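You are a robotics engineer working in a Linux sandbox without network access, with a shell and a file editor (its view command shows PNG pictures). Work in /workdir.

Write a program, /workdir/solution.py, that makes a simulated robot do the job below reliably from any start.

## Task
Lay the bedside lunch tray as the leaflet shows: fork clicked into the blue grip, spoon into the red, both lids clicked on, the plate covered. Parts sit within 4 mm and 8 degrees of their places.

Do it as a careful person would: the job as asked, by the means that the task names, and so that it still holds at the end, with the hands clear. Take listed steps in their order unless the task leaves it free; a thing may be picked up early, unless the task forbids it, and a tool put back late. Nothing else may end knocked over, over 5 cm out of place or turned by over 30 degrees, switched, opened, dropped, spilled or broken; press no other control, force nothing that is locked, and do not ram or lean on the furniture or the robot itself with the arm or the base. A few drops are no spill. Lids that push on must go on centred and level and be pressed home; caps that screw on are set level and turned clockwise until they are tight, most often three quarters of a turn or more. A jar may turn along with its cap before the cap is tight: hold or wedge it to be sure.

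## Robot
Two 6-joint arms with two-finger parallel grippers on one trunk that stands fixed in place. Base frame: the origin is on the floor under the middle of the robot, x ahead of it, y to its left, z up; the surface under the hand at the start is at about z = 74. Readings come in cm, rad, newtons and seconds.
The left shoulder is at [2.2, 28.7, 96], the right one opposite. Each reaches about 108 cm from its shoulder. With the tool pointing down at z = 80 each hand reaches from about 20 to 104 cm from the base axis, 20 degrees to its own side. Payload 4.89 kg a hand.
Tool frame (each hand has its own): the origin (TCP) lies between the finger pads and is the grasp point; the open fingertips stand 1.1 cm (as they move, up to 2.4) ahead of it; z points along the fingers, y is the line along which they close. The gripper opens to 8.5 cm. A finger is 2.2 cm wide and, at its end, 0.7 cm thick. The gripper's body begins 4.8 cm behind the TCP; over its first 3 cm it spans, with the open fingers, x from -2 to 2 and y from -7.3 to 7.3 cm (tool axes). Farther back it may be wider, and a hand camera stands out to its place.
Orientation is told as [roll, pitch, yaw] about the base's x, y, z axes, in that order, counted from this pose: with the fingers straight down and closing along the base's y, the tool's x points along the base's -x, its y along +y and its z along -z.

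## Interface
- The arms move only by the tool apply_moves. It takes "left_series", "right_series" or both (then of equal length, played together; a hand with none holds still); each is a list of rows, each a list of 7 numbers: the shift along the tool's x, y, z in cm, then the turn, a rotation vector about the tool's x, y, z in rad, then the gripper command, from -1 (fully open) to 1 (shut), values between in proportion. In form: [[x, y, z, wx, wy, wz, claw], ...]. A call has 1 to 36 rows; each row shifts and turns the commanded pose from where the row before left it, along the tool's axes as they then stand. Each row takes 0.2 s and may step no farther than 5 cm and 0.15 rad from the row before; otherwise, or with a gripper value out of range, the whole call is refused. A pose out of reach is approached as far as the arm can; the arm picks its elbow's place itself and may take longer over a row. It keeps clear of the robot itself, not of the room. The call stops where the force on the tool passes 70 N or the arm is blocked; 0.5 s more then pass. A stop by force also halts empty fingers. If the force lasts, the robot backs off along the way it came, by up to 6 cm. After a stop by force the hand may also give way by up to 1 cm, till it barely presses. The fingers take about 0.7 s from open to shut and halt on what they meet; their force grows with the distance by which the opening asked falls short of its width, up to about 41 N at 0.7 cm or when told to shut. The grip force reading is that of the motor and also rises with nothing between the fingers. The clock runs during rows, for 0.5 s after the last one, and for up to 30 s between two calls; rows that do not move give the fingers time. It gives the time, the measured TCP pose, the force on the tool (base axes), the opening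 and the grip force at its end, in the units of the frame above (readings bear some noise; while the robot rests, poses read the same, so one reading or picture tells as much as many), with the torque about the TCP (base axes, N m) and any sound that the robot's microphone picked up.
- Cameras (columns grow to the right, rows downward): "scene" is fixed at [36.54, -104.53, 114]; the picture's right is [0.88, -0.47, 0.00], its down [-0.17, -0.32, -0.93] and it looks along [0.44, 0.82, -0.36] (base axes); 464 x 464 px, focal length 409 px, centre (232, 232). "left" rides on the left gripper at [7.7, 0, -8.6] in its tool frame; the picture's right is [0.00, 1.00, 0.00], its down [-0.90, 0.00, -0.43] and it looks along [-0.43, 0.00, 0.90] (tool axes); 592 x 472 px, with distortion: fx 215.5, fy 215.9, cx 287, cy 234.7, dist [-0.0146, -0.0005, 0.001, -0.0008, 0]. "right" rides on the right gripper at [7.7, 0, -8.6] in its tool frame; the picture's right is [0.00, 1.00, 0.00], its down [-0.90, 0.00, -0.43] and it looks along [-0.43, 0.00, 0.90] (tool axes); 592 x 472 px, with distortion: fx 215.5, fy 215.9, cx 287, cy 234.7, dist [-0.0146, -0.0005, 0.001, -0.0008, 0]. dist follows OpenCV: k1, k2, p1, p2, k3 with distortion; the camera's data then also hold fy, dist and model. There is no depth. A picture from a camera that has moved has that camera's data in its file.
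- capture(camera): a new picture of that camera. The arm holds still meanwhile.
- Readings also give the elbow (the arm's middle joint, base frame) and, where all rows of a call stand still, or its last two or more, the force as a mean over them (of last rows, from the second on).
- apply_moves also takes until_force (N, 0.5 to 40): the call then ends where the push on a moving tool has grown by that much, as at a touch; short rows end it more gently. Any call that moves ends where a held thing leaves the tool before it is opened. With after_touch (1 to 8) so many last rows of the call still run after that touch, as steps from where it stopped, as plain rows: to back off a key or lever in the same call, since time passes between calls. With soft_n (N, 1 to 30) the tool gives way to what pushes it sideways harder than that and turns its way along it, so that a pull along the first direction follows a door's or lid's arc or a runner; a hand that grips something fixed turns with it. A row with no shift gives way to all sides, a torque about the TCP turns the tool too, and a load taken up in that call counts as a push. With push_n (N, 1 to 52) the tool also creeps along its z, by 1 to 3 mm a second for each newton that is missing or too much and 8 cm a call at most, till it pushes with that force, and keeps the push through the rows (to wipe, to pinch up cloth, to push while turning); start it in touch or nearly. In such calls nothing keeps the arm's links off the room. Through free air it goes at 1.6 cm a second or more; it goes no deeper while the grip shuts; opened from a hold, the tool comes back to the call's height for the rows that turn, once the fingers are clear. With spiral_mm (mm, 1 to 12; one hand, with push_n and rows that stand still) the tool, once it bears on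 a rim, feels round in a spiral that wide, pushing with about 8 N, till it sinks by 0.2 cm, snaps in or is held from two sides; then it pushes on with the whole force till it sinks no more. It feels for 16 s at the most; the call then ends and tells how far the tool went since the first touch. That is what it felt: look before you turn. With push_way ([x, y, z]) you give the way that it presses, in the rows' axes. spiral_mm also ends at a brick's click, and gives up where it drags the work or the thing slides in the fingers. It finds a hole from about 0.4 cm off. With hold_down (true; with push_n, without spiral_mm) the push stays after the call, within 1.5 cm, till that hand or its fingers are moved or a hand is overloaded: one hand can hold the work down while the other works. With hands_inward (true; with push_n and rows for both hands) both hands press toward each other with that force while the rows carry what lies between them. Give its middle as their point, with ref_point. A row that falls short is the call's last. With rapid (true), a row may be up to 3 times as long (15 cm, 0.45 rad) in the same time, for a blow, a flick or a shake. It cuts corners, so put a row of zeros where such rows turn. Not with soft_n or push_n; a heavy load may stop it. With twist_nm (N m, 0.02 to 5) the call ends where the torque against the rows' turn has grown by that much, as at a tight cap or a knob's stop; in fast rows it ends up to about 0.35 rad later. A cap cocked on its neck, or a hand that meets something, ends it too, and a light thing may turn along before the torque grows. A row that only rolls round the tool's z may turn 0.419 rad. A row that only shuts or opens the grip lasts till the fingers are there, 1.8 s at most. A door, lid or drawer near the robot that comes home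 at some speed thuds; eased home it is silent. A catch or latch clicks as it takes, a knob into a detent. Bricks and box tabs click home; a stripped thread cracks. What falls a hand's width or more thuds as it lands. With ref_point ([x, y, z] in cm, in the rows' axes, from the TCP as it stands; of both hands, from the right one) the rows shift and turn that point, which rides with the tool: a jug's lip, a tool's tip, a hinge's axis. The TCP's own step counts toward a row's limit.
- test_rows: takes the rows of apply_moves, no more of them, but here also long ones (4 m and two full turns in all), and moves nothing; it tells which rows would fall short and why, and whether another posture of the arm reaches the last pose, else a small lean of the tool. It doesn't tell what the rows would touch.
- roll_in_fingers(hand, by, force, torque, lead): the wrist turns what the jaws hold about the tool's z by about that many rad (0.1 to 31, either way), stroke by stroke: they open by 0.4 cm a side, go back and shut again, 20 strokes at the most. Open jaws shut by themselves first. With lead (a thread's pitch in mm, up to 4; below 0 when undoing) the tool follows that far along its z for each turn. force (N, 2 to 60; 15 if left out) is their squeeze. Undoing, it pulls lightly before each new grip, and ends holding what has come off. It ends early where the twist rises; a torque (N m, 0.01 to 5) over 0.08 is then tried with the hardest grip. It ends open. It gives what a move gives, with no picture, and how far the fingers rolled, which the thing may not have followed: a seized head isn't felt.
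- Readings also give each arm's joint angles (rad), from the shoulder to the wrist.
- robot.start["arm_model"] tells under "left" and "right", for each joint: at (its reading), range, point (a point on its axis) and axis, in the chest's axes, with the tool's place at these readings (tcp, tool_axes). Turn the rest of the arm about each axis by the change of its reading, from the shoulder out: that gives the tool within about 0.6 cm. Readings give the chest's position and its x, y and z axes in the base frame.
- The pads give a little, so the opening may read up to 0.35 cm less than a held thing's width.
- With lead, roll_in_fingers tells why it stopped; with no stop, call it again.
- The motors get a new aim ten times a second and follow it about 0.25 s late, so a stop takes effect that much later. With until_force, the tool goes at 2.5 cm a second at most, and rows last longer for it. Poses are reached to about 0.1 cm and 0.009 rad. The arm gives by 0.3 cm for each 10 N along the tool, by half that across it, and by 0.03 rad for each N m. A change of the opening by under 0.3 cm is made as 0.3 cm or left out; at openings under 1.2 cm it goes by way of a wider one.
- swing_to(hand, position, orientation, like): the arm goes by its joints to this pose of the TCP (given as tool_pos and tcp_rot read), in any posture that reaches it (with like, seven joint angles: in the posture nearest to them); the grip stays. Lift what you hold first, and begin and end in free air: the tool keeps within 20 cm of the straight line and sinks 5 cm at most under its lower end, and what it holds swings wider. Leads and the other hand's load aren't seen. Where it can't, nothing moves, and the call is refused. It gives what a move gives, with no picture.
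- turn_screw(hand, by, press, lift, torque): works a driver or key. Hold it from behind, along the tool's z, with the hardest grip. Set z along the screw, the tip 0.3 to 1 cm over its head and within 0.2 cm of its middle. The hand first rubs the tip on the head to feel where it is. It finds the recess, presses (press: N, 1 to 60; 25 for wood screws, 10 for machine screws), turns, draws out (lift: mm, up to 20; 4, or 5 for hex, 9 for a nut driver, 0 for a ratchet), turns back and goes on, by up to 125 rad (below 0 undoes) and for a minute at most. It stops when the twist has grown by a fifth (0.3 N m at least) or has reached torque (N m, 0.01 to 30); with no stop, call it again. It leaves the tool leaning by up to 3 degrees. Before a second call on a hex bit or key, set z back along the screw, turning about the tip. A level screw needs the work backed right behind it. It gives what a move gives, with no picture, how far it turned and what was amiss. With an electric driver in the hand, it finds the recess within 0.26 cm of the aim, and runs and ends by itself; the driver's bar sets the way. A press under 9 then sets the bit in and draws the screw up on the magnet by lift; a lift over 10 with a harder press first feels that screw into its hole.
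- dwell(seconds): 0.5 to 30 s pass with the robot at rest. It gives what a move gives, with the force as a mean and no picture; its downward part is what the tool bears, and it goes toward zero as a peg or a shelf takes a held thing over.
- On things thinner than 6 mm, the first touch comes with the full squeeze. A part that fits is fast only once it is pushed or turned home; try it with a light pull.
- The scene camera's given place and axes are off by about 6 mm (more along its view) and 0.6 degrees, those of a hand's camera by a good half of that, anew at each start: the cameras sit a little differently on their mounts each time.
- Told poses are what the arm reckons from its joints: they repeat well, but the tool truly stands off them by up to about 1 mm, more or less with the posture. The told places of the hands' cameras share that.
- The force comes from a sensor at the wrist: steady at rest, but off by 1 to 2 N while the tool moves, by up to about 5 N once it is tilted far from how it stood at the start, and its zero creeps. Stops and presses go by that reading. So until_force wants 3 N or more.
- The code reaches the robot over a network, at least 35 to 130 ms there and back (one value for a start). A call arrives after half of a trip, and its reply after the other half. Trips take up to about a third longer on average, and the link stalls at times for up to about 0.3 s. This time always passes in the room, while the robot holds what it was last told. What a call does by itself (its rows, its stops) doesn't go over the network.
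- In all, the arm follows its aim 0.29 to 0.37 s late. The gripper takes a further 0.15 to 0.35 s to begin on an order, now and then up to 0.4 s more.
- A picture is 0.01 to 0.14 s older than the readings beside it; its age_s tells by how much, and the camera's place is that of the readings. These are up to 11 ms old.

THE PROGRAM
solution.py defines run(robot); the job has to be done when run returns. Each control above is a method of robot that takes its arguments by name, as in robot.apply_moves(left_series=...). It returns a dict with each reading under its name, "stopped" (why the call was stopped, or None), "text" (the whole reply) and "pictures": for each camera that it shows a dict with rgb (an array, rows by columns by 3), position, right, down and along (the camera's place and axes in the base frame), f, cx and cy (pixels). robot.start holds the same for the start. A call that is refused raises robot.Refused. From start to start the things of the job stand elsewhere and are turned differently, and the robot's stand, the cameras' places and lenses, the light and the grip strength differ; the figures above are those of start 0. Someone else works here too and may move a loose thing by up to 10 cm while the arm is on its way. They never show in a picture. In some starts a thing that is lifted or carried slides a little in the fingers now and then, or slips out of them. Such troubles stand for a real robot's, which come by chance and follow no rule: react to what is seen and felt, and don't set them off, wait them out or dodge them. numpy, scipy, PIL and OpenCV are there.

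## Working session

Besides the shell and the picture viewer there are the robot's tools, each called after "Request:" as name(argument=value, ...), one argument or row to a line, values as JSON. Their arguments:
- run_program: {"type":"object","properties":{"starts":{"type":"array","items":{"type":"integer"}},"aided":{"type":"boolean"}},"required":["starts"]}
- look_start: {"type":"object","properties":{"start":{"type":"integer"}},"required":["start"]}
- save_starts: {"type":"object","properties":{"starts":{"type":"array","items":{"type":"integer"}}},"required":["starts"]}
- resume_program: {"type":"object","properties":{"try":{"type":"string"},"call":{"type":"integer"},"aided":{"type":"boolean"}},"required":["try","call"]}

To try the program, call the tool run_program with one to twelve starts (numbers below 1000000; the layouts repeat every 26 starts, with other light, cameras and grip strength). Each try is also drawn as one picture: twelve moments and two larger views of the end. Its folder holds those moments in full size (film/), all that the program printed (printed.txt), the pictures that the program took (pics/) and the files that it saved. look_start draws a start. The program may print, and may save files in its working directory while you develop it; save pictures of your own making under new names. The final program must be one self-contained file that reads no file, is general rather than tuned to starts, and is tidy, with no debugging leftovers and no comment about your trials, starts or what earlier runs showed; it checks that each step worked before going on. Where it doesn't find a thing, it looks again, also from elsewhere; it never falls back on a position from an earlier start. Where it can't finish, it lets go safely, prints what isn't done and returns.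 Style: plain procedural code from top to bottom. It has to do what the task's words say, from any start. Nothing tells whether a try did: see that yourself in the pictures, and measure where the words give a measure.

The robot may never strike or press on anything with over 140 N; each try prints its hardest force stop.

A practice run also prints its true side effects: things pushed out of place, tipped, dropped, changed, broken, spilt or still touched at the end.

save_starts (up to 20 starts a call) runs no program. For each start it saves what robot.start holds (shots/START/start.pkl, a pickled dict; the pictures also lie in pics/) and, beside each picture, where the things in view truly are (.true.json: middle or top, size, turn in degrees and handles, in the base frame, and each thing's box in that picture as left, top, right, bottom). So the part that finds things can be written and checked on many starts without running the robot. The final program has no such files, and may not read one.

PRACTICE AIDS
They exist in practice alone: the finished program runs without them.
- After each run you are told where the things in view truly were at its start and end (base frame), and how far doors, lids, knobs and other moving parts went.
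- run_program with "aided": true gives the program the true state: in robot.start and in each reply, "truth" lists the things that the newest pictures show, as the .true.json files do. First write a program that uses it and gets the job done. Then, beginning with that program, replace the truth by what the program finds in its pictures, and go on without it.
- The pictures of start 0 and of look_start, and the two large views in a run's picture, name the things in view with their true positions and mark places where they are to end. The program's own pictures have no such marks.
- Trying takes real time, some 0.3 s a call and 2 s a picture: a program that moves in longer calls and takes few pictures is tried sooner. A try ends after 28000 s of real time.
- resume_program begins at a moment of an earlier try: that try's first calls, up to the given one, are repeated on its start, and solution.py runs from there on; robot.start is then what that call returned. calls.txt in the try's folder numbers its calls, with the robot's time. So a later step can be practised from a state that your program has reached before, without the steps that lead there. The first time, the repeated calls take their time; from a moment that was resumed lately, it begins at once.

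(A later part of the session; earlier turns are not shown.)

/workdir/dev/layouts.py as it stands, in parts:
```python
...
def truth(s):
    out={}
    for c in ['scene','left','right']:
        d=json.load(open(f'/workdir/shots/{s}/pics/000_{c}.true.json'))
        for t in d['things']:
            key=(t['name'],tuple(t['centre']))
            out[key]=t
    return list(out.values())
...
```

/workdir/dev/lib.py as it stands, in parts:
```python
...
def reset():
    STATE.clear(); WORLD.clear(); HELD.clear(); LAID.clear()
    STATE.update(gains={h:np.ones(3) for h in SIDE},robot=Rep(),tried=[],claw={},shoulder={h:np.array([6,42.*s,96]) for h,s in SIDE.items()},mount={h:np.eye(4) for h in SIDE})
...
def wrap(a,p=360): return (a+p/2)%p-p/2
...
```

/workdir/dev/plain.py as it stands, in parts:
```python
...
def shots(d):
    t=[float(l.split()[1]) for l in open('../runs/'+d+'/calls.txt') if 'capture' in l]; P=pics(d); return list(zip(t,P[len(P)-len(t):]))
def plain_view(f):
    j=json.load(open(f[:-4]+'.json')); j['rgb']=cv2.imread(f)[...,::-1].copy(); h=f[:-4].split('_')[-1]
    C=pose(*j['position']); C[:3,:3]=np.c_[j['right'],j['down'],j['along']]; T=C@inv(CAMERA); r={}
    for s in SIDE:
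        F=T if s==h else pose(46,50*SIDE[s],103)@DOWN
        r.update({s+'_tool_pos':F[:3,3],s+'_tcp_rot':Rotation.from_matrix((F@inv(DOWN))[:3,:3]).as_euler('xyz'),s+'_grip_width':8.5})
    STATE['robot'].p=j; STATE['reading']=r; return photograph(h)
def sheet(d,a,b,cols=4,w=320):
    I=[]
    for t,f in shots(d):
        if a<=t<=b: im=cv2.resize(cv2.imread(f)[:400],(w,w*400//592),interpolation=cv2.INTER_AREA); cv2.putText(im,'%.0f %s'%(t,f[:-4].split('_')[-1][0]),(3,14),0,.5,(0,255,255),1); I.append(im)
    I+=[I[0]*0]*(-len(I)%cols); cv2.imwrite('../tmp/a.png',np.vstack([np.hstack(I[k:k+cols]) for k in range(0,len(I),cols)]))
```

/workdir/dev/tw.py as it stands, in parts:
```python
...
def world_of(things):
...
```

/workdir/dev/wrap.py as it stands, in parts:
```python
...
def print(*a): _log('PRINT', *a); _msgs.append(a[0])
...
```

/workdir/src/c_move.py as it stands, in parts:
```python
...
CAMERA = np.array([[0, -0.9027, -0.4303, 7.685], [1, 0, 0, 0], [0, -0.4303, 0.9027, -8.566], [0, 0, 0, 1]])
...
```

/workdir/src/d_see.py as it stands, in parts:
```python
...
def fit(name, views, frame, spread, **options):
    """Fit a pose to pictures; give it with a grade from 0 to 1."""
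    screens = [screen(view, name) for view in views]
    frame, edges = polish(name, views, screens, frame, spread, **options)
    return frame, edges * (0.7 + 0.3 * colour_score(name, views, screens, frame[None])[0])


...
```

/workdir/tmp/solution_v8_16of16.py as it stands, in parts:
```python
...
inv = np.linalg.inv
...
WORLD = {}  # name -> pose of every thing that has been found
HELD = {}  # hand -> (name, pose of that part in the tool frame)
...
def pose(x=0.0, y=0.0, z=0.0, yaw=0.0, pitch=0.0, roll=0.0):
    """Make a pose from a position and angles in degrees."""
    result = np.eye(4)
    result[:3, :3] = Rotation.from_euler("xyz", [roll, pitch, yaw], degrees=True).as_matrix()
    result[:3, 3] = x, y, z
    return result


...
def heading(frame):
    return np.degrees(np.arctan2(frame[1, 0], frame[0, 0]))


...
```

```bash
cd /workdir/dev; ls ../runs | grep -E '^0(2[6-9]|3[0-8])' | cut -c1-3 | uniq -c | tr '\n' ' '; cat > t_sp.py <<'E'
exec(open('plain.py').read())
from layouts import truth
ENDS={}
for f in glob.glob('ends_*.txt'):
    for line in open(f):
        s,rest=line.split(':'); ENDS[f[5:8]+'_start'+s]=[np.array(p.split(),float) for p in rest.split(';')]
def cases():
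    for d in sorted(ENDS):
        if d.endswith('1013'): continue
        e=ENDS[d][14]; S=shots(d); st=tw.world_of(truth(int(d[-4:])%26))['spout lid']; yield d,S,st,pose(e[0],e[1],83.5,e[3])
def est(v,f,spread,offs=(-7,7),**o):
    out=[]
    for a in offs:
        g=f@pose(yaw=a)
        for _ in range(2): g,gr=fit('spout lid',[v],g,spread,**o)
        out.append((wrap(heading(g)-heading(f)),gr,g))
    return out
def held(v,yaw):
    T=v['camera']@inv(CAMERA); return pose(T[0,3],T[1,3],T[2,3]-HZ,yaw)
HZ=1.9
if __name__=='__main__':
  for d,S,st,en in cases():
    reset(); row=[]
    v=plain_view(S[-8][1]); WORLD['spout lid']=st; row.append(est(v,st,(.5,.5,0,0,0,.12)))
    HELD[v['hand']]=('spout lid',np.eye(4))
    v=plain_view(S[-7][1]); row.append(est(v,held(v,heading(st)),(.3,.3,.3,.02,.02,.12)))
    v=plain_view(S[-6][1]); row.append(est(v,held(v,heading(en)),(.3,.3,.3,.02,.02,.12)))
    HELD.clear(); v=plain_view(S[-5][1]); row.append(est(v,en,(.5,.5,0,0,0,.12)))
    print(d[-4:],'true err %+d |'%wrap(heading(en)-ENDS[d][0][3]),' | '.join(' '.join('%+5.1f(%.2f)'%r[:2] for r in q) for q in row),flush=True)
E
python t_sp.py
```

```text
      8 026       8 027       8 028       8 029       5 030       8 031       4 032       3 033       1 034       1 035       1 036       8 037       8 038 1000 true err +0 |  +0.9(0.63)  +1.2(0.63) |  +0.8(0.66)  +6.1(0.64) |  -0.7(0.42)  -7.1(0.37) |  +0.6(0.64)  +0.7(0.64)
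1001 true err +3 |  -4.5(0.67)  -3.9(0.67) |  -2.6(0.67)  -1.1(0.66) |  -2.8(0.60)  -1.3(0.60) |  -3.3(0.61)  -1.4(0.61)
1002 true err +0 |  +1.2(0.54)  +1.6(0.54) |  +0.1(0.65)  +0.6(0.66) | -10.6(0.41)  -5.3(0.35) |  +0.1(0.59)  +0.3(0.58)
1003 true err +5 |  -0.6(0.70)  -0.4(0.70) |  -1.4(0.68)  +1.6(0.69) |  -6.2(0.60)  -1.7(0.59) |  -3.0(0.70)  -2.8(0.70)
1004 true err -1 |  -2.9(0.57)  -1.4(0.56) |  +0.3(0.70)  +1.1(0.70) |  -0.6(0.43)  -0.2(0.43) |  +2.9(0.56)  +3.3(0.56)
1005 true err +1 |  -2.1(0.59)  -1.1(0.59) |  -0.6(0.67)  -0.1(0.66) |  -0.7(0.69)  -0.7(0.69) |  -0.5(0.60)  -0.4(0.60)
1006 true err -2 |  -2.5(0.26)  +5.3(0.28) | -19.6(0.30)  +5.2(0.30) |  +0.9(0.67)  -5.3(0.43) |  +4.8(0.60)  +5.0(0.60)
1007 true err -3 |  +2.6(0.67)  +2.9(0.67) |  +1.1(0.68)  +1.9(0.67) |  +2.9(0.65)  +3.9(0.69) |  +2.8(0.66)  +2.9(0.66)
1008 true err -1 |  -6.4(0.11)  +3.5(0.10) | -23.7(0.42) +11.0(0.28) |  +0.1(0.43)  +0.5(0.43) |  -3.9(0.36)  -3.8(0.36)
1009 true err +1 |  +5.6(0.42)  +6.1(0.41) |  -2.2(0.62)  -1.7(0.62) |  -1.5(0.63)  -0.8(0.63) |  +4.8(0.44)  +5.1(0.44)
1010 true err +2 |  -2.1(0.57)  -1.8(0.56) |  -0.4(0.66)  +2.3(0.66) |  -0.9(0.68)  -0.6(0.69) |  -0.6(0.65)  -0.5(0.65)
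1011 true err +4 |  -1.6(0.23)  -2.9(0.24) |  +1.3(0.62)  +3.0(0.64) |  -3.9(0.65)  -2.9(0.63) |  -1.7(0.62)  -1.5(0.62)
1012 true err +3 |  -2.6(0.67)  -2.4(0.67) |  -0.7(0.64)  +1.4(0.68) |  -3.2(0.65)  -0.4(0.66) |  -3.0(0.65)  -2.8(0.65)
1014 true err +1 |  -3.9(0.51)  -3.6(0.51) |  -2.7(0.65)  -1.3(0.65) |  -2.3(0.61)  -1.3(0.61) |  -3.0(0.49)  -1.5(0.50)
1015 true err +0 |  -3.1(0.56)  -3.0(0.56) |  -2.5(0.52)  -2.0(0.52) |  +0.4(0.62)  +1.0(0.62) |  -3.2(0.49)  -1.3(0.47)
1024 true err +2 |  -8.8(0.37)  +4.1(0.35) |  -1.7(0.69) +15.2(0.53) |  -2.9(0.64)  -1.0(0.66) | -14.1(0.28)  +2.2(0.28)
1025 true err -1 |  -0.2(0.70)  -0.1(0.70) |  -1.9(0.67)  -1.7(0.67) | -14.7(0.54)  +1.9(0.65) |  -2.6(0.65)  -1.4(0.65)
1026 true err +2 |  -2.2(0.61)  -2.1(0.62) |  -1.7(0.70)  -1.1(0.70) |  -2.0(0.65)  -1.6(0.65) |  -4.5(0.54)  -2.6(0.52)
1027 true err +2 |  -2.1(0.69)  -2.0(0.69) |  -1.3(0.62)  +0.5(0.60) |  -2.4(0.63)  -1.3(0.64) |  -5.9(0.63)  -4.4(0.62)
1028 true err +1 |  -2.8(0.51)  +8.1(0.49) |  -0.9(0.67)  -0.4(0.67) |  -2.3(0.52)  -0.6(0.52) |  -3.3(0.59)  -0.8(0.57)
1029 true err -2 |  -6.7(0.00)  +7.1(0.00) |  -0.5(0.68)  +0.1(0.67) |  +2.1(0.60)  +2.7(0.60) |  -2.6(0.54)  -2.1(0.55)
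1030 true err +0 |  -2.1(0.64)  -0.2(0.62) |  +2.3(0.65)  +3.5(0.66) |  +0.1(0.53)  +4.0(0.54) |  +1.3(0.50)  +1.4(0.50)
1031 true err -1 | -18.6(0.25)  +3.1(0.23) |  +0.1(0.54)  +9.1(0.51) |  -1.6(0.64)  -1.2(0.64) |  -3.6(0.62)  -3.5(0.62)
1032 true err -2 |  -2.5(0.62)  +0.2(0.60) |  +0.2(0.63)  +0.8(0.63) |  +0.6(0.44)  +0.9(0.44) |  +2.0(0.58)  +2.1(0.58)
1033 true err -6 |  +2.1(0.69)  +2.2(0.69) |  +0.8(0.67)  +2.5(0.66) |  +5.8(0.67)  +6.4(0.68) |  +3.6(0.60)  +3.8(0.60)
1034 true err +1 |  -1.7(0.53)  -1.4(0.53) |  -0.9(0.70)  -0.6(0.69) |  -0.8(0.73)  +0.3(0.72) |  -0.1(0.55)  +0.4(0.55)
1035 true err +2 |  +2.4(0.59)  +3.9(0.59) |  -0.7(0.61)  -0.9(0.61) |  -5.0(0.60)  -2.1(0.60) |  -0.6(0.58)  +0.7(0.58)
1036 true err -1 |  -9.4(0.26)  -9.8(0.25) |  +4.6(0.53) +12.6(0.54) |  +0.2(0.68)  +0.5(0.68) |  -0.7(0.71)  -0.7(0.71)
1037 true err +1 | -19.3(0.47)  -0.8(0.54) | -20.9(0.57)  +1.2(0.64) | -21.6(0.56)  +2.4(0.62) |  -1.5(0.57)  +0.6(0.57)
1038 true err +2 |  -3.0(0.68)  -2.6(0.68) |  -1.2(0.68)  +0.4(0.68) |  -0.1(0.67)  +0.1(0.67) |  -2.7(0.65)  -2.3(0.65)
1039 true err -3 |  +2.1(0.67)  +2.3(0.67) |  +2.1(0.69)  +2.7(0.69) |  +2.8(0.67)  +3.4(0.69) |  +3.8(0.67)  +4.1(0.67)
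```

```bash
cd /workdir/dev; grep -n "def look_round" -A22 ../src/*.py | cut -d- -f3-; grep -n "def look_at" -A26 ../src/*.py | cut -d- -f3-; cat > t_sp2.py <<'E'
exec(open('t_sp.py').read().split("if __name__")[0])
R=[]
for d,S,st,en in cases():
    reset(); en=pose(z=-.2)@en; WORLD['spout lid']=en
    V=[plain_view(f) for _,f in S[-4:]]; g0=pose(*en[:3,3],ENDS[d][0][3]); out=[]
    for a in (0,-7,7):
        g=g0@pose(yaw=a)
        for _ in range(2): g,gr=fit('spout lid',V,g,(.5,.5,0,0,0,.12))
        out.append((wrap(heading(g)-heading(en)),gr))
    R.append(out[0][0]); print(d[-4:],'true err %+d |'%wrap(heading(en)-ENDS[d][0][3]),' '.join('%+5.1f(%.2f)'%r for r in out),flush=True)
print(np.mean(R),np.std(R))
E
python t_sp2.py
```

```text
../src/e_task.py:46:def look_round(target, away, stations=ROUND_ABOUT, count=4):
    """Photograph a point from several sides, with the nearer hand."""
    hand = "left" if target[1] > 0 else "right"
    park(OTHER[hand])
    jaws(hand, 8.5)
    return look_at(hand, target, away, stations, count)


def look_against(frame):
    """Photograph the origin of a frame from as near to its z axis as the hand gets."""
    target, side = frame[:3, 3], 1 if frame[1, 3] > 0 else -1
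    stations = [(yaw, lean) for yaw in range(-180, 180, 30) for lean in (-45, -30, 30, 45)]
    stations.sort(key=lambda way: -(viewpoint(target, 18, way[0] * side, way[1]) @ CAMERA)[:3, 3] @ frame[:3, 2])
    return look_round(target, 18, stations, 2)


def note(name, frame):
    """Keep a thing's pose; what lies on the tray goes with the tray, and a standing card has its stand."""
    if name == "tray":
        for part in LAID:
            WORLD[part] = frame @ inv(WORLD["tray"]) @ WORLD[part]
    elif name == "card" and frame[2, 2] > 0.99 and np.abs((inv(WORLD["tray"]) @ frame)[:2, 3] / (20, 14)).max() > 1:
        WORLD["stand"] = frame @ pose(z=-FOOT["card"])
../src/e_task.py:32:def look_at(hand, target, away, stations, count=4):
    """Photograph a point from the first few of the stations (yaw, lean) that the hand can take."""
    views = []
    park(OTHER[hand])
    maps = relief(hand)
    for yaw, lean in stations:
        end = viewpoint(target, away, yaw * SIDE[hand], lean)
        if (len(views) < count and np.isfinite(strain(hand, end[None], opening(hand), maps)[0])
                and route(hand, tool(hand), end, opening(hand), maps) is not None):
            travel(hand, end)
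            views.append(photograph(hand))
    return views


def look_round(target, away, stations=ROUND_ABOUT, count=4):
    """Photograph a point from several sides, with the nearer hand."""
    hand = "left" if target[1] > 0 else "right"
    park(OTHER[hand])
    jaws(hand, 8.5)
    return look_at(hand, target, away, stations, count)


def look_against(frame):
    """Photograph the origin of a frame from as near to its z axis as the hand gets."""
    target, side = frame[:3, 3], 1 if frame[1, 3] > 0 else -1
    stations = [(yaw, lean) for yaw in range(-180, 180, 30) for lean in (-45, -30, 30, 45)]
    stations.sort(key=lambda way: -(viewpoint(target, 18, way[0] * side, way[1]) @ CAMERA)[:3, 3] @ frame[:3, 2])
1000 true err +0 |  +0.3(0.65)  +0.3(0.65)  +0.3(0.65)
1001 true err +3 |  -0.1(0.42)  -0.2(0.42)  +0.1(0.42)
1002 true err +0 |  +5.7(0.37)  +4.5(0.36)  +5.7(0.36)
1003 true err +5 |  -1.0(0.34) -19.9(0.31)  -0.8(0.33)
1004 true err -1 |  +4.4(0.45)  -0.8(0.44)  +9.0(0.47)
1005 true err +1 |  +1.2(0.38)  +1.2(0.38)  +1.2(0.38)
1006 true err -2 |  +2.1(0.57)  +2.0(0.57)  +2.1(0.57)
1007 true err -3 |  +6.7(0.32)  +6.7(0.32)  +7.1(0.33)
1008 true err -1 |  +2.8(0.51)  +2.8(0.51)  +2.8(0.51)
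1009 true err +1 |  -0.9(0.54)  -0.8(0.54)  -0.2(0.54)
1010 true err +2 | -10.8(0.20) -11.3(0.21)  +4.0(0.20)
1011 true err +4 |  -1.0(0.41)  -1.0(0.41)  -1.0(0.41)
1012 true err +3 |  -2.5(0.25) -14.8(0.25)  +3.9(0.25)
1014 true err +1 |  +0.1(0.42)  -1.1(0.41)  +1.9(0.40)
1015 true err +0 |  +0.4(0.33) -10.7(0.28)  +2.0(0.33)
1024 true err +2 |  +5.4(0.23)  -1.5(0.22)  +6.8(0.22)
1025 true err -1 |  -1.1(0.52)  -1.1(0.52)  -1.0(0.52)
1026 true err +2 |  -3.3(0.42)  -4.8(0.42)  -3.3(0.42)
1027 true err +2 |  +2.8(0.29)  -2.3(0.32)  +2.7(0.29)
1028 true err +1 |  +1.8(0.67)  +1.8(0.67)  +1.8(0.67)
1029 true err -2 |  -1.8(0.32)  -2.5(0.31)  -2.1(0.32)
1030 true err +0 | +19.8(0.28) -20.0(0.28) +19.8(0.28)
1031 true err -1 |  -2.9(0.47)  -2.7(0.47)  -2.5(0.47)
1032 true err -2 |  -1.6(0.31)  -1.4(0.33)  -2.1(0.34)
1033 true err -6 |  -1.3(0.32)  -1.5(0.32) +25.7(0.27)
1034 true err +1 |  +1.5(0.34)  +2.4(0.34)  +2.1(0.34)
1035 true err +2 |  +0.6(0.29)  +0.7(0.29)  +0.6(0.29)
1036 true err -1 |  -1.3(0.47)  -1.4(0.47)  -1.2(0.47)
1037 true err +1 |  -0.3(0.31)  -0.3(0.30)  -0.9(0.34)
1038 true err +2 |  -6.1(0.28)  -6.0(0.28)  +1.6(0.28)
1039 true err -3 |  -0.0(0.41)  -0.1(0.41)  -0.0(0.41)
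0.6269205661096858 4.838532385481878
```

Request:
run_program(
  starts=[1040,1041,1042,1043,1044],
)

```text
start 1040: the program ran to its end; ended at 1087 s after 538 calls; force stops 0; side effects: none; picture: runs/039_start1040/film.png
truly, at the start (base frame, cm): bedside tray middle [73.7, -13.2, 75.5], turned -92.0 degrees; lipped plate middle [68.0, 17.0, 75.6], turned -90.0 degrees; pea soup bowl middle [94.9, -39.3, 76.3], turned -8.0 degrees; two-handled holder middle [80.7, -41.9, 76.5], turned -101.0 degrees; peach dessert pot middle [109.6, -44.4, 76.2], turned -67.0 degrees; tablet cup middle [89.3, 12.1, 75.5], turned 108.0 degrees; plate cover middle [93.8, 28.8, 76.8], turned 51.0 degrees; feeding beaker middle [85.6, -60.9, 78.6], turned 171.0 degrees; diet card middle [98.2, -3.3, 77.3], turned -111.0 degrees; weighted grip middle [71.8, 35.3, 79.0], turned 36.0 degrees; weighted grip middle [63.0, 31.4, 79.0], turned 16.0 degrees; short fork middle [60.7, -57.3, 75.8], turned 12.0 degrees; short spoon middle [65.6, -56.0, 75.5], turned 12.0 degrees; soup bowl lid middle [102.1, -57.3, 75.5], turned -160.0 degrees; spout lid middle [68.2, -39.2, 75.7], turned -118.0 degrees; cutlery rest middle [63.0, -56.1, 74.7], turned -78.0 degrees
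truly, at the end (base frame, cm): bedside tray middle [73.7, -13.2, 75.5], turned -92.0 degrees; lipped plate middle [70.2, -2.6, 76.3], turned -92.0 degrees; pea soup bowl middle [65.4, -27.6, 77.1], turned -9.0 degrees; two-handled holder middle [81.3, -25.8, 77.2], turned -92.0 degrees; peach dessert pot middle [83.4, -14.7, 76.9], turned -64.0 degrees; tablet cup middle [83.7, -7.2, 76.2], turned 106.0 degrees; plate cover middle [70.3, -2.5, 79.9], turned 49.0 degrees; feeding beaker middle [81.3, -25.7, 79.7], turned 171.0 degrees; diet card middle [84.1, 1.0, 77.2], turned -91.0 degrees; weighted grip middle [65.6, -14.8, 76.6], turned -92.0 degrees; weighted grip middle [65.5, -19.6, 76.6], turned 89.0 degrees; short fork middle [72.5, -15.0, 76.8], turned 88.0 degrees; short spoon middle [72.1, -19.8, 76.5], turned 89.0 degrees; soup bowl lid middle [65.4, -27.6, 80.2], turned -162.0 degrees; spout lid middle [81.3, -25.7, 85.0], turned -91.0 degrees; cutlery rest middle [63.1, -56.1, 74.7], turned -78.0 degrees
215 s: the red grip fell from the fingers
the tray is laid

start 1041: the program ran to its end; ended at 1434 s after 723 calls; force stops 0; side effects: none; picture: runs/039_start1041/film.png
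truly, at the start (base frame, cm): bedside tray middle [66.4, 1.2, 75.5], turned -91.0 degrees; lipped plate middle [67.9, 33.8, 75.6], turned -92.0 degrees; pea soup bowl middle [88.3, -27.3, 76.3], turned -69.0 degrees; two-handled holder middle [70.5, -28.1, 76.5], turned 171.0 degrees; peach dessert pot middle [90.8, -6.2, 76.2], turned -179.0 degrees; tablet cup middle [90.8, -16.9, 75.5], turned -172.0 degrees; plate cover middle [97.9, 36.4, 76.8], turned -56.0 degrees; feeding beaker middle [58.7, -27.3, 78.6], turned 57.0 degrees; diet card middle [89.0, 4.3, 77.3], turned -102.0 degrees; weighted grip middle [61.0, 53.3, 79.0], turned -12.0 degrees; weighted grip middle [55.7, 54.3, 79.0], turned 73.0 degrees; short fork middle [57.2, -40.9, 75.8], turned -20.0 degrees; short spoon middle [62.0, -42.3, 75.5], turned -20.0 degrees; soup bowl lid middle [73.1, -48.7, 75.5], turned 92.0 degrees; spout lid middle [70.7, -39.2, 75.7], turned 95.0 degrees; cutlery rest middle [59.8, -41.0, 74.7], turned -110.0 degrees
truly, at the end (base frame, cm): bedside tray middle [66.4, 1.2, 75.5], turned -91.0 degrees; lipped plate middle [62.7, 11.9, 76.3], turned -92.0 degrees; pea soup bowl middle [58.2, -13.2, 77.1], turned -68.0 degrees; two-handled holder middle [74.1, -11.3, 77.2], turned 89.0 degrees; peach dessert pot middle [76.3, -0.1, 76.9], turned 178.0 degrees; tablet cup middle [76.3, 7.3, 76.2], turned -142.0 degrees; plate cover middle [62.7, 11.8, 79.9], turned -57.0 degrees; feeding beaker middle [74.2, -11.3, 79.7], turned 57.0 degrees; diet card middle [76.7, 15.5, 77.2], turned 89.0 degrees; weighted grip middle [58.3, -0.3, 76.6], turned -91.0 degrees; weighted grip middle [58.2, -5.3, 76.6], turned 89.0 degrees; short fork middle [65.2, -0.4, 76.7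], turned 89.0 degrees; short spoon middle [64.8, -5.4, 76.5], turned 89.0 degrees; soup bowl lid middle [58.2, -13.2, 80.2], turned 91.0 degrees; spout lid middle [74.2, -11.3, 85.0], turned -90.0 degrees; cutlery rest middle [59.8, -41.0, 74.7], turned -110.0 degrees
418 s: the pot is not where it was
716 s: the card does not go into its place
the tray is laid

start 1042: the program ran to its end; ended at 3993 s after 1953 calls; force stops 0; side effects: none; picture: runs/039_start1042/film.png
truly, at the start (base frame, cm): bedside tray middle [74.7, 3.5, 75.5], turned 91.0 degrees; lipped plate middle [63.9, 39.2, 75.6], turned -127.0 degrees; pea soup bowl middle [96.8, -11.1, 76.3], turned 84.0 degrees; two-handled holder middle [76.5, -25.0, 76.5], turned -86.0 degrees; peach dessert pot middle [76.9, -37.7, 76.2], turned 40.0 degrees; tablet cup middle [93.8, 2.4, 75.5], turned 91.0 degrees; plate cover middle [92.2, 40.4, 76.8], turned 140.0 degrees; feeding beaker middle [86.4, -22.1, 78.6], turned -84.0 degrees; diet card middle [96.0, 12.5, 77.3], turned -111.0 degrees; weighted grip middle [63.1, 58.2, 79.0], turned -19.0 degrees; weighted grip middle [82.7, 58.0, 79.0], turned -85.0 degrees; short fork middle [63.3, -38.2, 75.8], turned 0.0 degrees; short spoon middle [68.3, -37.9, 75.5], turned 0.0 degrees; soup bowl lid middle [90.9, -32.1, 75.5], turned 177.0 degrees; spout lid middle [65.5, -23.4, 75.7], turned -82.0 degrees; cutlery rest middle [65.8, -37.4, 74.7], turned -90.0 degrees
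truly, at the end (base frame, cm): bedside tray middle [76.7, 4.0, 75.5], turned 94.0 degrees; lipped plate middle [81.4, -6.3, 76.3], turned 94.0 degrees; pea soup bowl middle [83.6, 19.2, 77.1], turned -22.0 degrees; two-handled holder middle [68.0, 15.9, 77.2], turned -85.0 degrees; peach dessert pot middle [66.8, 4.4, 76.9], turned 40.0 degrees; tablet cup middle [67.4, -2.9, 76.2], turned 56.0 degrees; plate cover middle [81.3, -6.2, 79.9], turned 144.0 degrees; feeding beaker middle [68.1, 16.0, 79.7], turned -79.0 degrees; diet card middle [67.9, -11.2, 77.2], turned -86.0 degrees; weighted grip middle [84.3, 6.4, 76.6], turned -87.0 degrees; weighted grip middle [84.3, 11.3, 76.6], turned -86.0 degrees; short fork middle [77.4, 10.8, 76.4], turned 94.0 degrees; short spoon middle [77.2, 6.0, 76.2], turned -86.0 degrees; soup bowl lid middle [83.6, 19.2, 80.2], turned -178.0 degrees; spout lid middle [68.1, 16.0, 85.0], turned 92.0 degrees; cutlery rest middle [65.8, -37.4, 74.7], turned -90.0 degrees
313 s: the fork did not click into its grip
478 s: the blue grip has left its place
883 s: no hand can reach the fork
990 s: no hand can reach the fork
1513 s: no hand can reach the fork
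1587 s: no hand can reach the fork
1673 s: the fork is hemmed in
1734 s: no hand can reach the fork
2500 s: the cutlery does not lie level
3245 s: the cutlery does not lie level
3615 s: the bowl is not quite in its place
not done: fork, spoon

start 1043: the program ran to its end; ended at 1084 s after 550 calls; force stops 0; side effects: none; picture: runs/039_start1043/film.png
truly, at the start (base frame, cm): bedside tray middle [72.0, -9.6, 75.5], turned -94.0 degrees; lipped plate middle [68.9, 25.4, 75.6], turned 88.0 degrees; pea soup bowl middle [106.0, -41.1, 76.3], turned 47.0 degrees; two-handled holder middle [73.1, -54.2, 76.5], turned 163.0 degrees; peach dessert pot middle [92.6, -22.6, 76.2], turned 108.0 degrees; tablet cup middle [92.5, -13.1, 75.5], turned 70.0 degrees; plate cover middle [94.4, 25.8, 76.8], turned -61.0 degrees; feeding beaker middle [84.8, -62.7, 78.6], turned 69.0 degrees; diet card middle [99.1, -3.4, 77.3], turned -78.0 degrees; weighted grip middle [73.0, 45.6, 79.0], turned 6.0 degrees; weighted grip middle [80.6, 46.6, 79.0], turned -173.0 degrees; short fork middle [61.5, -39.6, 75.8], turned -16.0 degrees; short spoon middle [66.4, -40.7, 75.5], turned -16.0 degrees; soup bowl lid middle [90.2, -45.0, 75.5], turned 27.0 degrees; spout lid middle [77.8, -38.4, 75.7], turned -33.0 degrees; cutlery rest middle [64.1, -39.6, 74.7], turned -106.0 degrees
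truly, at the end (base frame, cm): bedside tray middle [72.0, -9.6, 75.5], turned -94.0 degrees; lipped plate middle [68.6, 1.2, 76.3], turned -95.0 degrees; pea soup bowl middle [63.2, -23.6, 77.1], turned 45.0 degrees; two-handled holder middle [78.9, -22.6, 77.2], turned 86.0 degrees; peach dessert pot middle [81.8, -11.4, 76.9], turned 105.0 degrees; tablet cup middle [82.2, -3.9, 76.2], turned 97.0 degrees; plate cover middle [68.6, 1.2, 79.9], turned -64.0 degrees; feeding beaker middle [79.0, -22.7, 79.7], turned 68.0 degrees; diet card middle [82.9, 4.2, 77.2], turned -94.0 degrees; weighted grip middle [63.8, -10.9, 76.6], turned -94.0 degrees; weighted grip middle [63.5, -15.8, 76.6], turned -93.0 degrees; short fork middle [70.7, -11.3, 76.7], turned 86.0 degrees; short spoon middle [70.1, -16.2, 76.5], turned 86.0 degrees; soup bowl lid middle [63.2, -23.6, 80.2], turned 23.0 degrees; spout lid middle [79.0, -22.7, 85.0], turned -94.0 degrees; cutlery rest middle [64.1, -39.6, 74.7], turned -106.0 degrees
the tray is laid

start 1044: the program ran to its end; ended at 903 s after 476 calls; force stops 0; side effects: none; picture: runs/039_start1044/film.png
truly, at the start (base frame, cm): bedside tray middle [68.9, -9.8, 75.5], turned -89.0 degrees; lipped plate middle [62.9, 25.5, 75.6], turned -178.0 degrees; pea soup bowl middle [82.5, -38.9, 76.3], turned 11.0 degrees; two-handled holder middle [73.0, -60.8, 76.5], turned -28.0 degrees; peach dessert pot middle [89.7, -5.6, 76.2], turned -9.0 degrees; tablet cup middle [92.9, -23.0, 75.5], turned 144.0 degrees; plate cover middle [84.4, 21.9, 76.8], turned -89.0 degrees; feeding beaker middle [83.0, -50.9, 78.6], turned -8.0 degrees; diet card middle [89.8, 6.8, 77.3], turned -107.0 degrees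; weighted grip middle [53.9, 13.5, 79.0], turned -177.0 degrees; weighted grip middle [83.8, 36.4, 79.0], turned -33.0 degrees; short fork middle [55.3, -53.4, 75.8], turned 3.0 degrees; short spoon middle [60.3, -52.9, 75.5], turned 3.0 degrees; soup bowl lid middle [104.1, -43.5, 75.5], turned -136.0 degrees; spout lid middle [67.9, -44.7, 75.7], turned 66.0 degrees; cutlery rest middle [57.8, -52.6, 74.7], turned -87.0 degrees
truly, at the end (base frame, cm): bedside tray middle [68.9, -9.8, 75.5], turned -89.0 degrees; lipped plate middle [64.8, 0.7, 76.3], turned -90.0 degrees; pea soup bowl middle [61.3, -24.5, 77.1], turned 13.0 degrees; two-handled holder middle [77.0, -22.2, 77.2], turned -89.0 degrees; peach dessert pot middle [78.8, -10.8, 76.9], turned -7.0 degrees; tablet cup middle [78.6, -3.4, 76.2], turned 105.0 degrees; plate cover middle [64.7, 0.6, 79.9], turned -89.0 degrees; feeding beaker middle [76.9, -22.1, 79.7], turned -6.0 degrees; diet card middle [78.7, 4.9, 77.2], turned -88.0 degrees; weighted grip middle [60.9, -11.7, 76.6], turned 90.0 degrees; weighted grip middle [61.0, -16.6, 76.6], turned 91.0 degrees; short fork middle [67.8, -11.6, 76.7], turned 91.0 degrees; short spoon middle [67.6, -16.5, 76.5], turned 91.0 degrees; soup bowl lid middle [61.3, -24.5, 80.2], turned -135.0 degrees; spout lid middle [76.9, -22.1, 85.0], turned -91.0 degrees; cutlery rest middle [57.8, -52.6, 74.7], turned -87.0 degrees
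the tray is laid
```

Request:
run_program(
  starts=[1045,1046,1047,1048,1049],
)

```text
start 1045: the program ran to its end; ended at 1035 s after 562 calls; force stops 0; side effects: none; picture: runs/040_start1045/film.png
truly, at the start (base frame, cm): bedside tray middle [79.5, -10.0, 75.5], turned -90.0 degrees; lipped plate middle [72.6, 24.3, 75.6], turned -81.0 degrees; pea soup bowl middle [94.8, -36.5, 76.3], turned -9.0 degrees; two-handled holder middle [81.4, -39.7, 76.5], turned -84.0 degrees; peach dessert pot middle [99.0, -11.7, 76.2], turned -83.0 degrees; tablet cup middle [86.3, 16.2, 75.5], turned -80.0 degrees; plate cover middle [95.1, 32.0, 76.8], turned -9.0 degrees; feeding beaker middle [102.6, -50.9, 78.6], turned 154.0 degrees; diet card middle [100.0, 11.3, 77.3], turned -93.0 degrees; weighted grip middle [75.4, 38.2, 79.0], turned -52.0 degrees; weighted grip middle [65.5, 41.0, 79.0], turned 132.0 degrees; short fork middle [67.7, -52.9, 75.8], turned -23.0 degrees; short spoon middle [72.5, -54.5, 75.5], turned -23.0 degrees; soup bowl lid middle [92.3, -48.9, 75.5], turned -80.0 degrees; spout lid middle [67.8, -37.6, 75.7], turned -90.0 degrees; cutlery rest middle [70.3, -53.1, 74.7], turned -113.0 degrees
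truly, at the end (base frame, cm): bedside tray middle [79.5, -10.0, 75.5], turned -90.0 degrees; lipped plate middle [75.6, 0.4, 76.3], turned -89.0 degrees; pea soup bowl middle [71.5, -24.6, 77.1], turned -11.0 degrees; two-handled holder middle [87.3, -22.5, 77.2], turned -91.0 degrees; tablet cup middle [89.3, -3.8, 76.2], turned -80.0 degrees; plate cover middle [75.7, 0.4, 79.9], turned -8.0 degrees; feeding beaker middle [87.4, -22.4, 79.7], turned 157.0 degrees; diet card middle [89.5, 4.4, 77.2], turned -90.0 degrees; weighted grip middle [71.5, -11.8, 76.6], turned -90.0 degrees; weighted grip middle [71.4, -16.5, 76.6], turned 90.0 degrees; short fork middle [78.4, -11.8, 76.7], turned 90.0 degrees; short spoon middle [78.0, -16.5, 76.5], turned 90.0 degrees; soup bowl lid middle [71.5, -24.6, 80.2], turned -80.0 degrees; spout lid middle [87.4, -22.4, 85.0], turned -87.0 degrees; cutlery rest middle [70.3, -53.1, 74.7], turned -113.0 degrees
676 s: the bowl fell from the fingers
the tray is laid

start 1046: the program ran to its end; ended at 996 s after 537 calls; force stops 0; side effects: none; picture: runs/040_start1046/film.png
truly, at the start (base frame, cm): bedside tray middle [72.8, -5.3, 75.5], turned -89.0 degrees; lipped plate middle [67.1, 29.0, 75.6], turned -167.0 degrees; pea soup bowl middle [95.8, -30.5, 76.3], turned -57.0 degrees; two-handled holder middle [75.3, -35.7, 76.5], turned -84.0 degrees; peach dessert pot middle [94.1, -7.5, 76.2], turned 121.0 degrees; tablet cup middle [92.5, -16.0, 75.5], turned 65.0 degrees; plate cover middle [91.2, 27.0, 76.8], turned -100.0 degrees; feeding beaker middle [102.7, -42.5, 78.6], turned 68.0 degrees; diet card middle [98.2, 2.5, 77.3], turned -89.0 degrees; weighted grip middle [68.2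, 47.5, 79.0], turned -54.0 degrees; weighted grip middle [73.7, 43.1, 79.0], turned -3.0 degrees; short fork middle [60.4, -46.0, 75.8], turned -18.0 degrees; short spoon middle [65.2, -47.3, 75.5], turned -18.0 degrees; soup bowl lid middle [86.3, -46.6, 75.5], turned -105.0 degrees; spout lid middle [62.4, -31.8, 75.7], turned 179.0 degrees; cutlery rest middle [63.0, -46.1, 74.7], turned -108.0 degrees
truly, at the end (base frame, cm): bedside tray middle [72.8, -5.3, 75.5], turned -89.0 degrees; lipped plate middle [68.5, 5.2, 76.3], turned -89.0 degrees; pea soup bowl middle [65.1, -20.0, 77.1], turned -56.0 degrees; two-handled holder middle [80.8, -17.7, 77.2], turned -89.0 degrees; peach dessert pot middle [82.7, -6.3, 76.9], turned 123.0 degrees; tablet cup middle [82.6, 1.1, 76.2], turned 107.0 degrees; plate cover middle [68.6, 5.1, 79.9], turned -101.0 degrees; feeding beaker middle [80.8, -17.7, 79.7], turned 69.0 degrees; diet card middle [82.6, 9.4, 77.2], turned -89.0 degrees; weighted grip middle [64.8, -7.3, 76.6], turned -89.0 degrees; weighted grip middle [64.8, -12.0, 76.6], turned 91.0 degrees; short fork middle [71.7, -7.2, 76.7], turned 91.0 degrees; short spoon middle [71.5, -11.9, 76.5], turned 91.0 degrees; soup bowl lid middle [65.1, -20.0, 80.2], turned -101.0 degrees; spout lid middle [80.8, -17.7, 85.0], turned -91.0 degrees; cutlery rest middle [63.0, -46.0, 74.7], turned -109.0 degrees
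676 s: the bowl lid is not where it was
the tray is laid

start 1047: the program ran to its end; ended at 1295 s after 678 calls; force stops 0; side effects: none; picture: runs/040_start1047/film.png
truly, at the start (base frame, cm): bedside tray middle [69.3, -16.1, 75.5], turned -89.0 degrees; lipped plate middle [59.0, 15.1, 75.6], turned 98.0 degrees; pea soup bowl middle [97.7, -47.2, 76.3], turned 61.0 degrees; two-handled holder middle [71.8, -44.8, 76.5], turned -93.0 degrees; peach dessert pot middle [80.4, -42.1, 76.2], turned -170.0 degrees; tablet cup middle [92.4, -11.9, 75.5], turned 158.0 degrees; plate cover middle [89.4, 18.7, 76.8], turned -84.0 degrees; feeding beaker middle [77.5, -60.4, 78.6], turned -162.0 degrees; diet card middle [88.5, -2.3, 77.3], turned -68.0 degrees; weighted grip middle [71.7, 39.9, 79.0], turned 123.0 degrees; weighted grip middle [80.2, 34.5, 79.0], turned -138.0 degrees; short fork middle [56.8, -58.2, 75.8], turned -9.0 degrees; short spoon middle [61.8, -58.7, 75.5], turned -9.0 degrees; soup bowl lid middle [95.7, -60.7, 75.5], turned 26.0 degrees; spout lid middle [63.5, -42.8, 75.7], turned -102.0 degrees; cutlery rest middle [59.4, -57.8, 74.7], turned -99.0 degrees
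truly, at the end (base frame, cm): bedside tray middle [67.9, -21.2, 75.5], turned -81.0 degrees; lipped plate middle [62.2, -11.6, 76.3], turned -81.0 degrees; pea soup bowl middle [62.4, -36.9, 77.1], turned 56.0 degrees; two-handled holder middle [77.7, -32.4, 77.2], turned -81.0 degrees; peach dessert pot middle [77.9, -20.9, 76.9], turned -172.0 degrees; tablet cup middle [76.7, -13.6, 76.2], turned -170.0 degrees; plate cover middle [62.3, -11.6, 79.9], turned -85.0 degrees; feeding beaker middle [77.8, -32.5, 79.7], turned -164.0 degrees; diet card middle [75.6, -5.4, 77.2], turned -81.0 degrees; weighted grip middle [60.2, -24.3, 76.6], turned 99.0 degrees; weighted grip middle [61.0, -29.0, 76.6], turned 98.0 degrees; short fork middle [67.0, -23.3, 76.7], turned 99.0 degrees; short spoon middle [67.5, -28.0, 76.5], turned 99.0 degrees; soup bowl lid middle [62.4, -36.9, 80.2], turned 25.0 degrees; spout lid middle [77.8, -32.5, 85.0], turned -81.0 degrees; cutlery rest middle [59.4, -57.8, 74.7], turned -99.0 degrees
183 s: the tray is not where it was
650 s: the cup is not where it was
893 s: the bowl fell from the fingers
1152 s: the spout lid is hemmed in
the tray is laid

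start 1048: the program ran to its end; ended at 1036 s after 548 calls; force stops 0; side effects: none; picture: runs/040_start1048/film.png
truly, at the start (base frame, cm): bedside tray middle [68.8, -10.2, 75.5], turned -92.0 degrees; lipped plate middle [61.6, 22.6, 75.6], turned -92.0 degrees; pea soup bowl middle [94.4, -38.4, 76.3], turned -30.0 degrees; two-handled holder middle [79.6, -44.3, 76.5], turned 112.0 degrees; peach dessert pot middle [90.1, -19.7, 76.2], turned 89.0 degrees; tablet cup middle [93.1, -4.7, 75.5], turned -50.0 degrees; plate cover middle [90.7, 28.4, 76.8], turned 129.0 degrees; feeding beaker middle [68.7, -54.7, 78.6], turned -33.0 degrees; diet card middle [88.3, 9.4, 77.3], turned -74.0 degrees; weighted grip middle [57.2, 35.9, 79.0], turned -113.0 degrees; weighted grip middle [72.5, 42.2, 79.0], turned 162.0 degrees; short fork middle [54.7, -48.3, 75.8], turned -2.0 degrees; short spoon middle [59.7, -48.2, 75.5], turned -2.0 degrees; soup bowl lid middle [95.5, -55.3, 75.5], turned 50.0 degrees; spout lid middle [64.5, -36.0, 75.7], turned -88.0 degrees; cutlery rest middle [57.2, -47.6, 74.7], turned -92.0 degrees
truly, at the end (base frame, cm): bedside tray middle [68.8, -10.3, 75.5], turned -92.0 degrees; lipped plate middle [65.2, 0.5, 76.3], turned -92.0 degrees; pea soup bowl middle [60.4, -24.5, 77.1], turned -35.0 degrees; two-handled holder middle [76.2, -23.0, 77.2], turned 88.0 degrees; peach dessert pot middle [78.6, -11.7, 76.9], turned 88.0 degrees; tablet cup middle [78.8, -4.4, 76.2], turned -22.0 degrees; plate cover middle [65.2, 0.4, 79.9], turned 127.0 degrees; feeding beaker middle [76.1, -22.9, 79.7], turned -35.0 degrees; diet card middle [79.3, 3.9, 77.2], turned -92.0 degrees; weighted grip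 middle [60.7, -11.9, 76.6], turned -92.0 degrees; weighted grip middle [60.5, -16.6, 76.6], turned 88.0 degrees; short fork middle [67.6, -12.1, 76.8], turned 88.0 degrees; short spoon middle [67.1, -16.8, 76.5], turned 88.0 degrees; soup bowl lid middle [60.4, -24.5, 80.2], turned 47.0 degrees; spout lid middle [76.1, -22.9, 85.0], turned -88.0 degrees; cutlery rest middle [57.2, -47.6, 74.7], turned -92.0 degrees
the tray is laid

start 1049: the program ran to its end; ended at 1092 s after 547 calls; force stops 0; side effects: none; picture: runs/040_start1049/film.png
truly, at the start (base frame, cm): bedside tray middle [65.2, -0.6, 75.5], turned -89.0 degrees; lipped plate middle [56.1, 35.2, 75.6], turned 12.0 degrees; pea soup bowl middle [77.9, -26.9, 76.3], turned -91.0 degrees; two-handled holder middle [87.2, -47.3, 76.5], turned -47.0 degrees; peach dessert pot middle [92.5, -21.9, 76.2], turned -68.0 degrees; tablet cup middle [55.2, -27.2, 75.5], turned 107.0 degrees; plate cover middle [82.4, 40.7, 76.8], turned -167.0 degrees; feeding beaker middle [91.1, -31.4, 78.6], turned 34.0 degrees; diet card middle [86.0, 4.9, 77.3], turned -110.0 degrees; weighted grip middle [53.5, 52.1, 79.0], turned 31.0 degrees; weighted grip middle [64.6, 49.2, 79.0], turned -155.0 degrees; short fork middle [56.2, -42.2, 75.8], turned 7.0 degrees; short spoon middle [61.1, -41.4, 75.5], turned 7.0 degrees; soup bowl lid middle [73.2, -41.4, 75.5], turned -163.0 degrees; spout lid middle [45.2, -19.9, 75.7], turned 69.0 degrees; cutlery rest middle [58.6, -41.2, 74.7], turned -83.0 degrees
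truly, at the end (base frame, cm): bedside tray middle [65.2, -0.6, 75.5], turned -89.0 degrees; lipped plate middle [61.1, 9.8, 76.3], turned -90.0 degrees; pea soup bowl middle [57.5, -15.4, 77.1], turned -90.0 degrees; two-handled holder middle [73.2, -13.0, 77.2], turned -89.0 degrees; peach dessert pot middle [75.1, -1.7, 76.9], turned -66.0 degrees; tablet cup middle [74.9, 5.8, 76.2], turned 108.0 degrees; plate cover middle [61.0, 9.9, 79.9], turned -166.0 degrees; feeding beaker middle [73.1, -13.0, 79.7], turned 34.0 degrees; diet card middle [75.0, 14.0, 77.2], turned -89.0 degrees; weighted grip middle [57.1, -2.6, 76.6], turned 91.0 degrees; weighted grip middle [57.2, -7.3, 76.6], turned -89.0 degrees; short fork middle [64.0, -2.5, 76.7], turned 91.0 degrees; short spoon middle [63.8, -7.2, 76.5], turned 91.0 degrees; soup bowl lid middle [57.5, -15.4, 80.2], turned -162.0 degrees; spout lid middle [73.1, -13.0, 85.0], turned -93.0 degrees; cutlery rest middle [58.6, -41.2, 74.7], turned -83.0 degrees
295 s: the spoon fell from the fingers
513 s: the pot is not where it was
the tray is laid
```

```bash
cd /workdir/dev; python - <<'E'
exec(open('plain.py').read())
sheet('039_start1042',225,520,6,256)
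E
sed -n 470,583p ../src/e_task.py
```

```text
    points = place(WORLD[name], np.concatenate(SOLIDS[name]))
    maps = terrain(solids([name]))
    shift = max(ring(3.0, 0)[::3], key=lambda way: sum(
        np.minimum(headroom(maps, points[:, None] + share * way), 0).sum() for share in (0.3, 0.6, 1)))
    top = pose(*middle(name, WORLD[name])[:2] - 0.15 * shift[:2], points[:, 2].max() + 1.0)
    tools = np.array([top @ pose(yaw=yaw, pitch=lean) @ DOWN @ pose(z=-tip_ahead(0))
                      for yaw in range(0, 360, 30) for lean in (-30, -15, 0, 15)])
    hand = "left" if top[1, 3] > 0 else "right"
    costs = approach_strain(hand, pose(z=-0.7) @ tools, 0.0, relief(hand, skip=[name])) + 4 * tools[:, 2, 2]
    if not np.isfinite(costs.min()):
        raise RuntimeError("no hand can reach the %s" % name)
    touch_down(hand, tools[costs.argmin()], 1.0 + np.ptp(points[:, 2]))
    move(hand, pose(z=-0.15) @ tool(hand))
    move(hand, pose(*shift) @ tool(hand), 0.3, until_force=8)
    move(hand, backed_off(tool(hand)))


def make_way(name):
    """If no single grasp takes a part to its place, set it aside, or else a loose neighbour that hems it in."""
    if plan(name, WORLD[name], goal_of(name)) or set_aside(name):
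        return
    loose = [part for part in STEPS if part in WORLD and part not in LAID]
    points = {part: place(WORLD[part], np.concatenate(SOLIDS[part])[::3]) for part in loose}
    gaps = sorted((norm(points[part][:, None] - points[name], axis=2).min(), part) for part in loose if part != name)
    if any(gap < 7 and set_aside(part, [name]) for gap, part in gaps):
        return make_way(name)
    if name in CUTLERY or WORLD[name][2, 2] < 0.7:
        drag(name)
    raise RuntimeError("the %s is hemmed in" % name)


def hold_tray(hand, clear_of):
    """Press the tray onto the table with closed fingertips, out of the other hand's way."""
    maps = relief(hand, extra=clear_of)
    spots = np.array([(u, v, FLOOR + 1.0) for u in range(-16, 17, 2) for v in range(-9, 6, 2)])
    ways = [pose(yaw=yaw * SIDE[hand], pitch=-lean) @ DOWN @ pose(z=-tip_ahead(0))
            for yaw in (-90, -60, -30) for lean in (20, 30, 40)]
    tools = np.array([pose(*tip) @ way for tip in place(WORLD["tray"], spots) for way in ways])
    costs = approach_strain(hand, pose(z=-0.5) @ tools, 0.0, maps)
    costs += 0.1 * norm(tools[:, :2, 3] - tool(OTHER[hand])[:2, 3], axis=1)
    if not np.isfinite(costs.min()):
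        raise RuntimeError("no room to hold the tray")
    end = tools[costs.argmin()]
    touch_down(hand, end, 1.4)
    send(hand, np.zeros((5, 6)), push_n=30, push_way=[float(k) for k in -end[2, :3]], hold_down=True)


def push_till_click(hand, way, most, length):
    """Push in small steps along a direction; tell whether it clicked within that force and length."""
    rest, clicks = np.array(STATE["reading"][hand + "_wrist_force"]), STATE["clicks"]
    row = np.r_[0.12 * way @ tool(hand)[:3, :3], 0, 0, 0]
    for _ in range(int(length / 0.12)):
        send(hand, [row])
        force = (rest - STATE["reading"][hand + "_wrist_force"]) @ way
        if STATE["clicks"] > clicks or force > most:
            break
    send(hand, [-row * force / 6])
    return STATE["clicks"] > clicks


def thread(hand, name):
    """Bring the held cutlery's handle into the mouth of its grip and slide it in till it meets the catch."""
    grip, _, depth = STEPS[name]

    def aim(x, y, z):
        return goal_of(name) @ pose(x, y, z) @ inv(HELD[hand][1])

    travel(hand, aim(0, depth + 1.5, 1.0))
    hold_tray(OTHER[hand], arm_pieces(hand, aim(0, 0, 0)))
    for x, z in NUDGES[:14]:
        recheck(grip, recheck_load(hand))
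        settle(hand, aim(x, depth + 0.6, 1.5 * z))
        move(hand, aim(x, 0.5, 1.5 * z), 0.3, until_force=4)
        if distance(tool(hand), aim(0, 0, 0)) < depth - 1.6:
            return
        move(hand, aim(x, depth + 1.2, 1.5 * z), 0.5)
    raise RuntimeError("the %s does not go into its grip" % name)


def insert(name):
    """Click a piece of cutlery into its grip while the other hand holds the tray."""
    x, y, z = (inv(goal_of(name)) @ WORLD[name])[:3, 3]
    started = np.hypot(x, z) < 0.7 and -1 < y < 3.5 and angle(WORLD[name][:3, 1], goal_of(name)[:3, 1]) < 12
    if not started:
        make_way(name)
    hand, _ = take(name, lambda: WORLD[name] if started else goal_of(name))
    if started:
        hold_tray(OTHER[hand], arm_pieces(hand, tool(hand)))
    else:
        lift(hand)
        thread(hand, name)
    clicked = push_till_click(hand, -goal_of(name)[:3, 1], 28, 6.0)
    let_go(hand)
    move(OTHER[hand], pose(z=2.0) @ backed_off(tool(OTHER[hand])))
    view = photograph(hand)
    recheck(STEPS[name][0], view)
    if not clicked:
        raise RuntimeError("the %s did not click into its grip" % name)
    WORLD[name] = goal_of(name)


def rolled(name, views):
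    """Measure by how many degrees a piece of cutlery is rolled about the axis of its grip."""
    axis, frame = pose(*middle(name)), goal_of(name)
    for turns, spread in ((range(0, 360, 15), (0.1, 0.2, 0, 0, 0.15, 0.02)),
                          (range(-24, 25, 6), (0.15, 0.2, 0.1, 0.01, 0.15, 0.02))):
        ways = [frame @ axis @ pose(pitch=turn) @ inv(axis) for turn in turns]
        frame, grade = best(fit(name, views, way, spread) for way in ways)
    if grade < FOUND:
        raise RuntimeError("the %s is not seen in its grip" % name)
    WORLD[name] = frame
    return np.degrees(untwist(inv(goal_of(name)) @ frame)[4])
```

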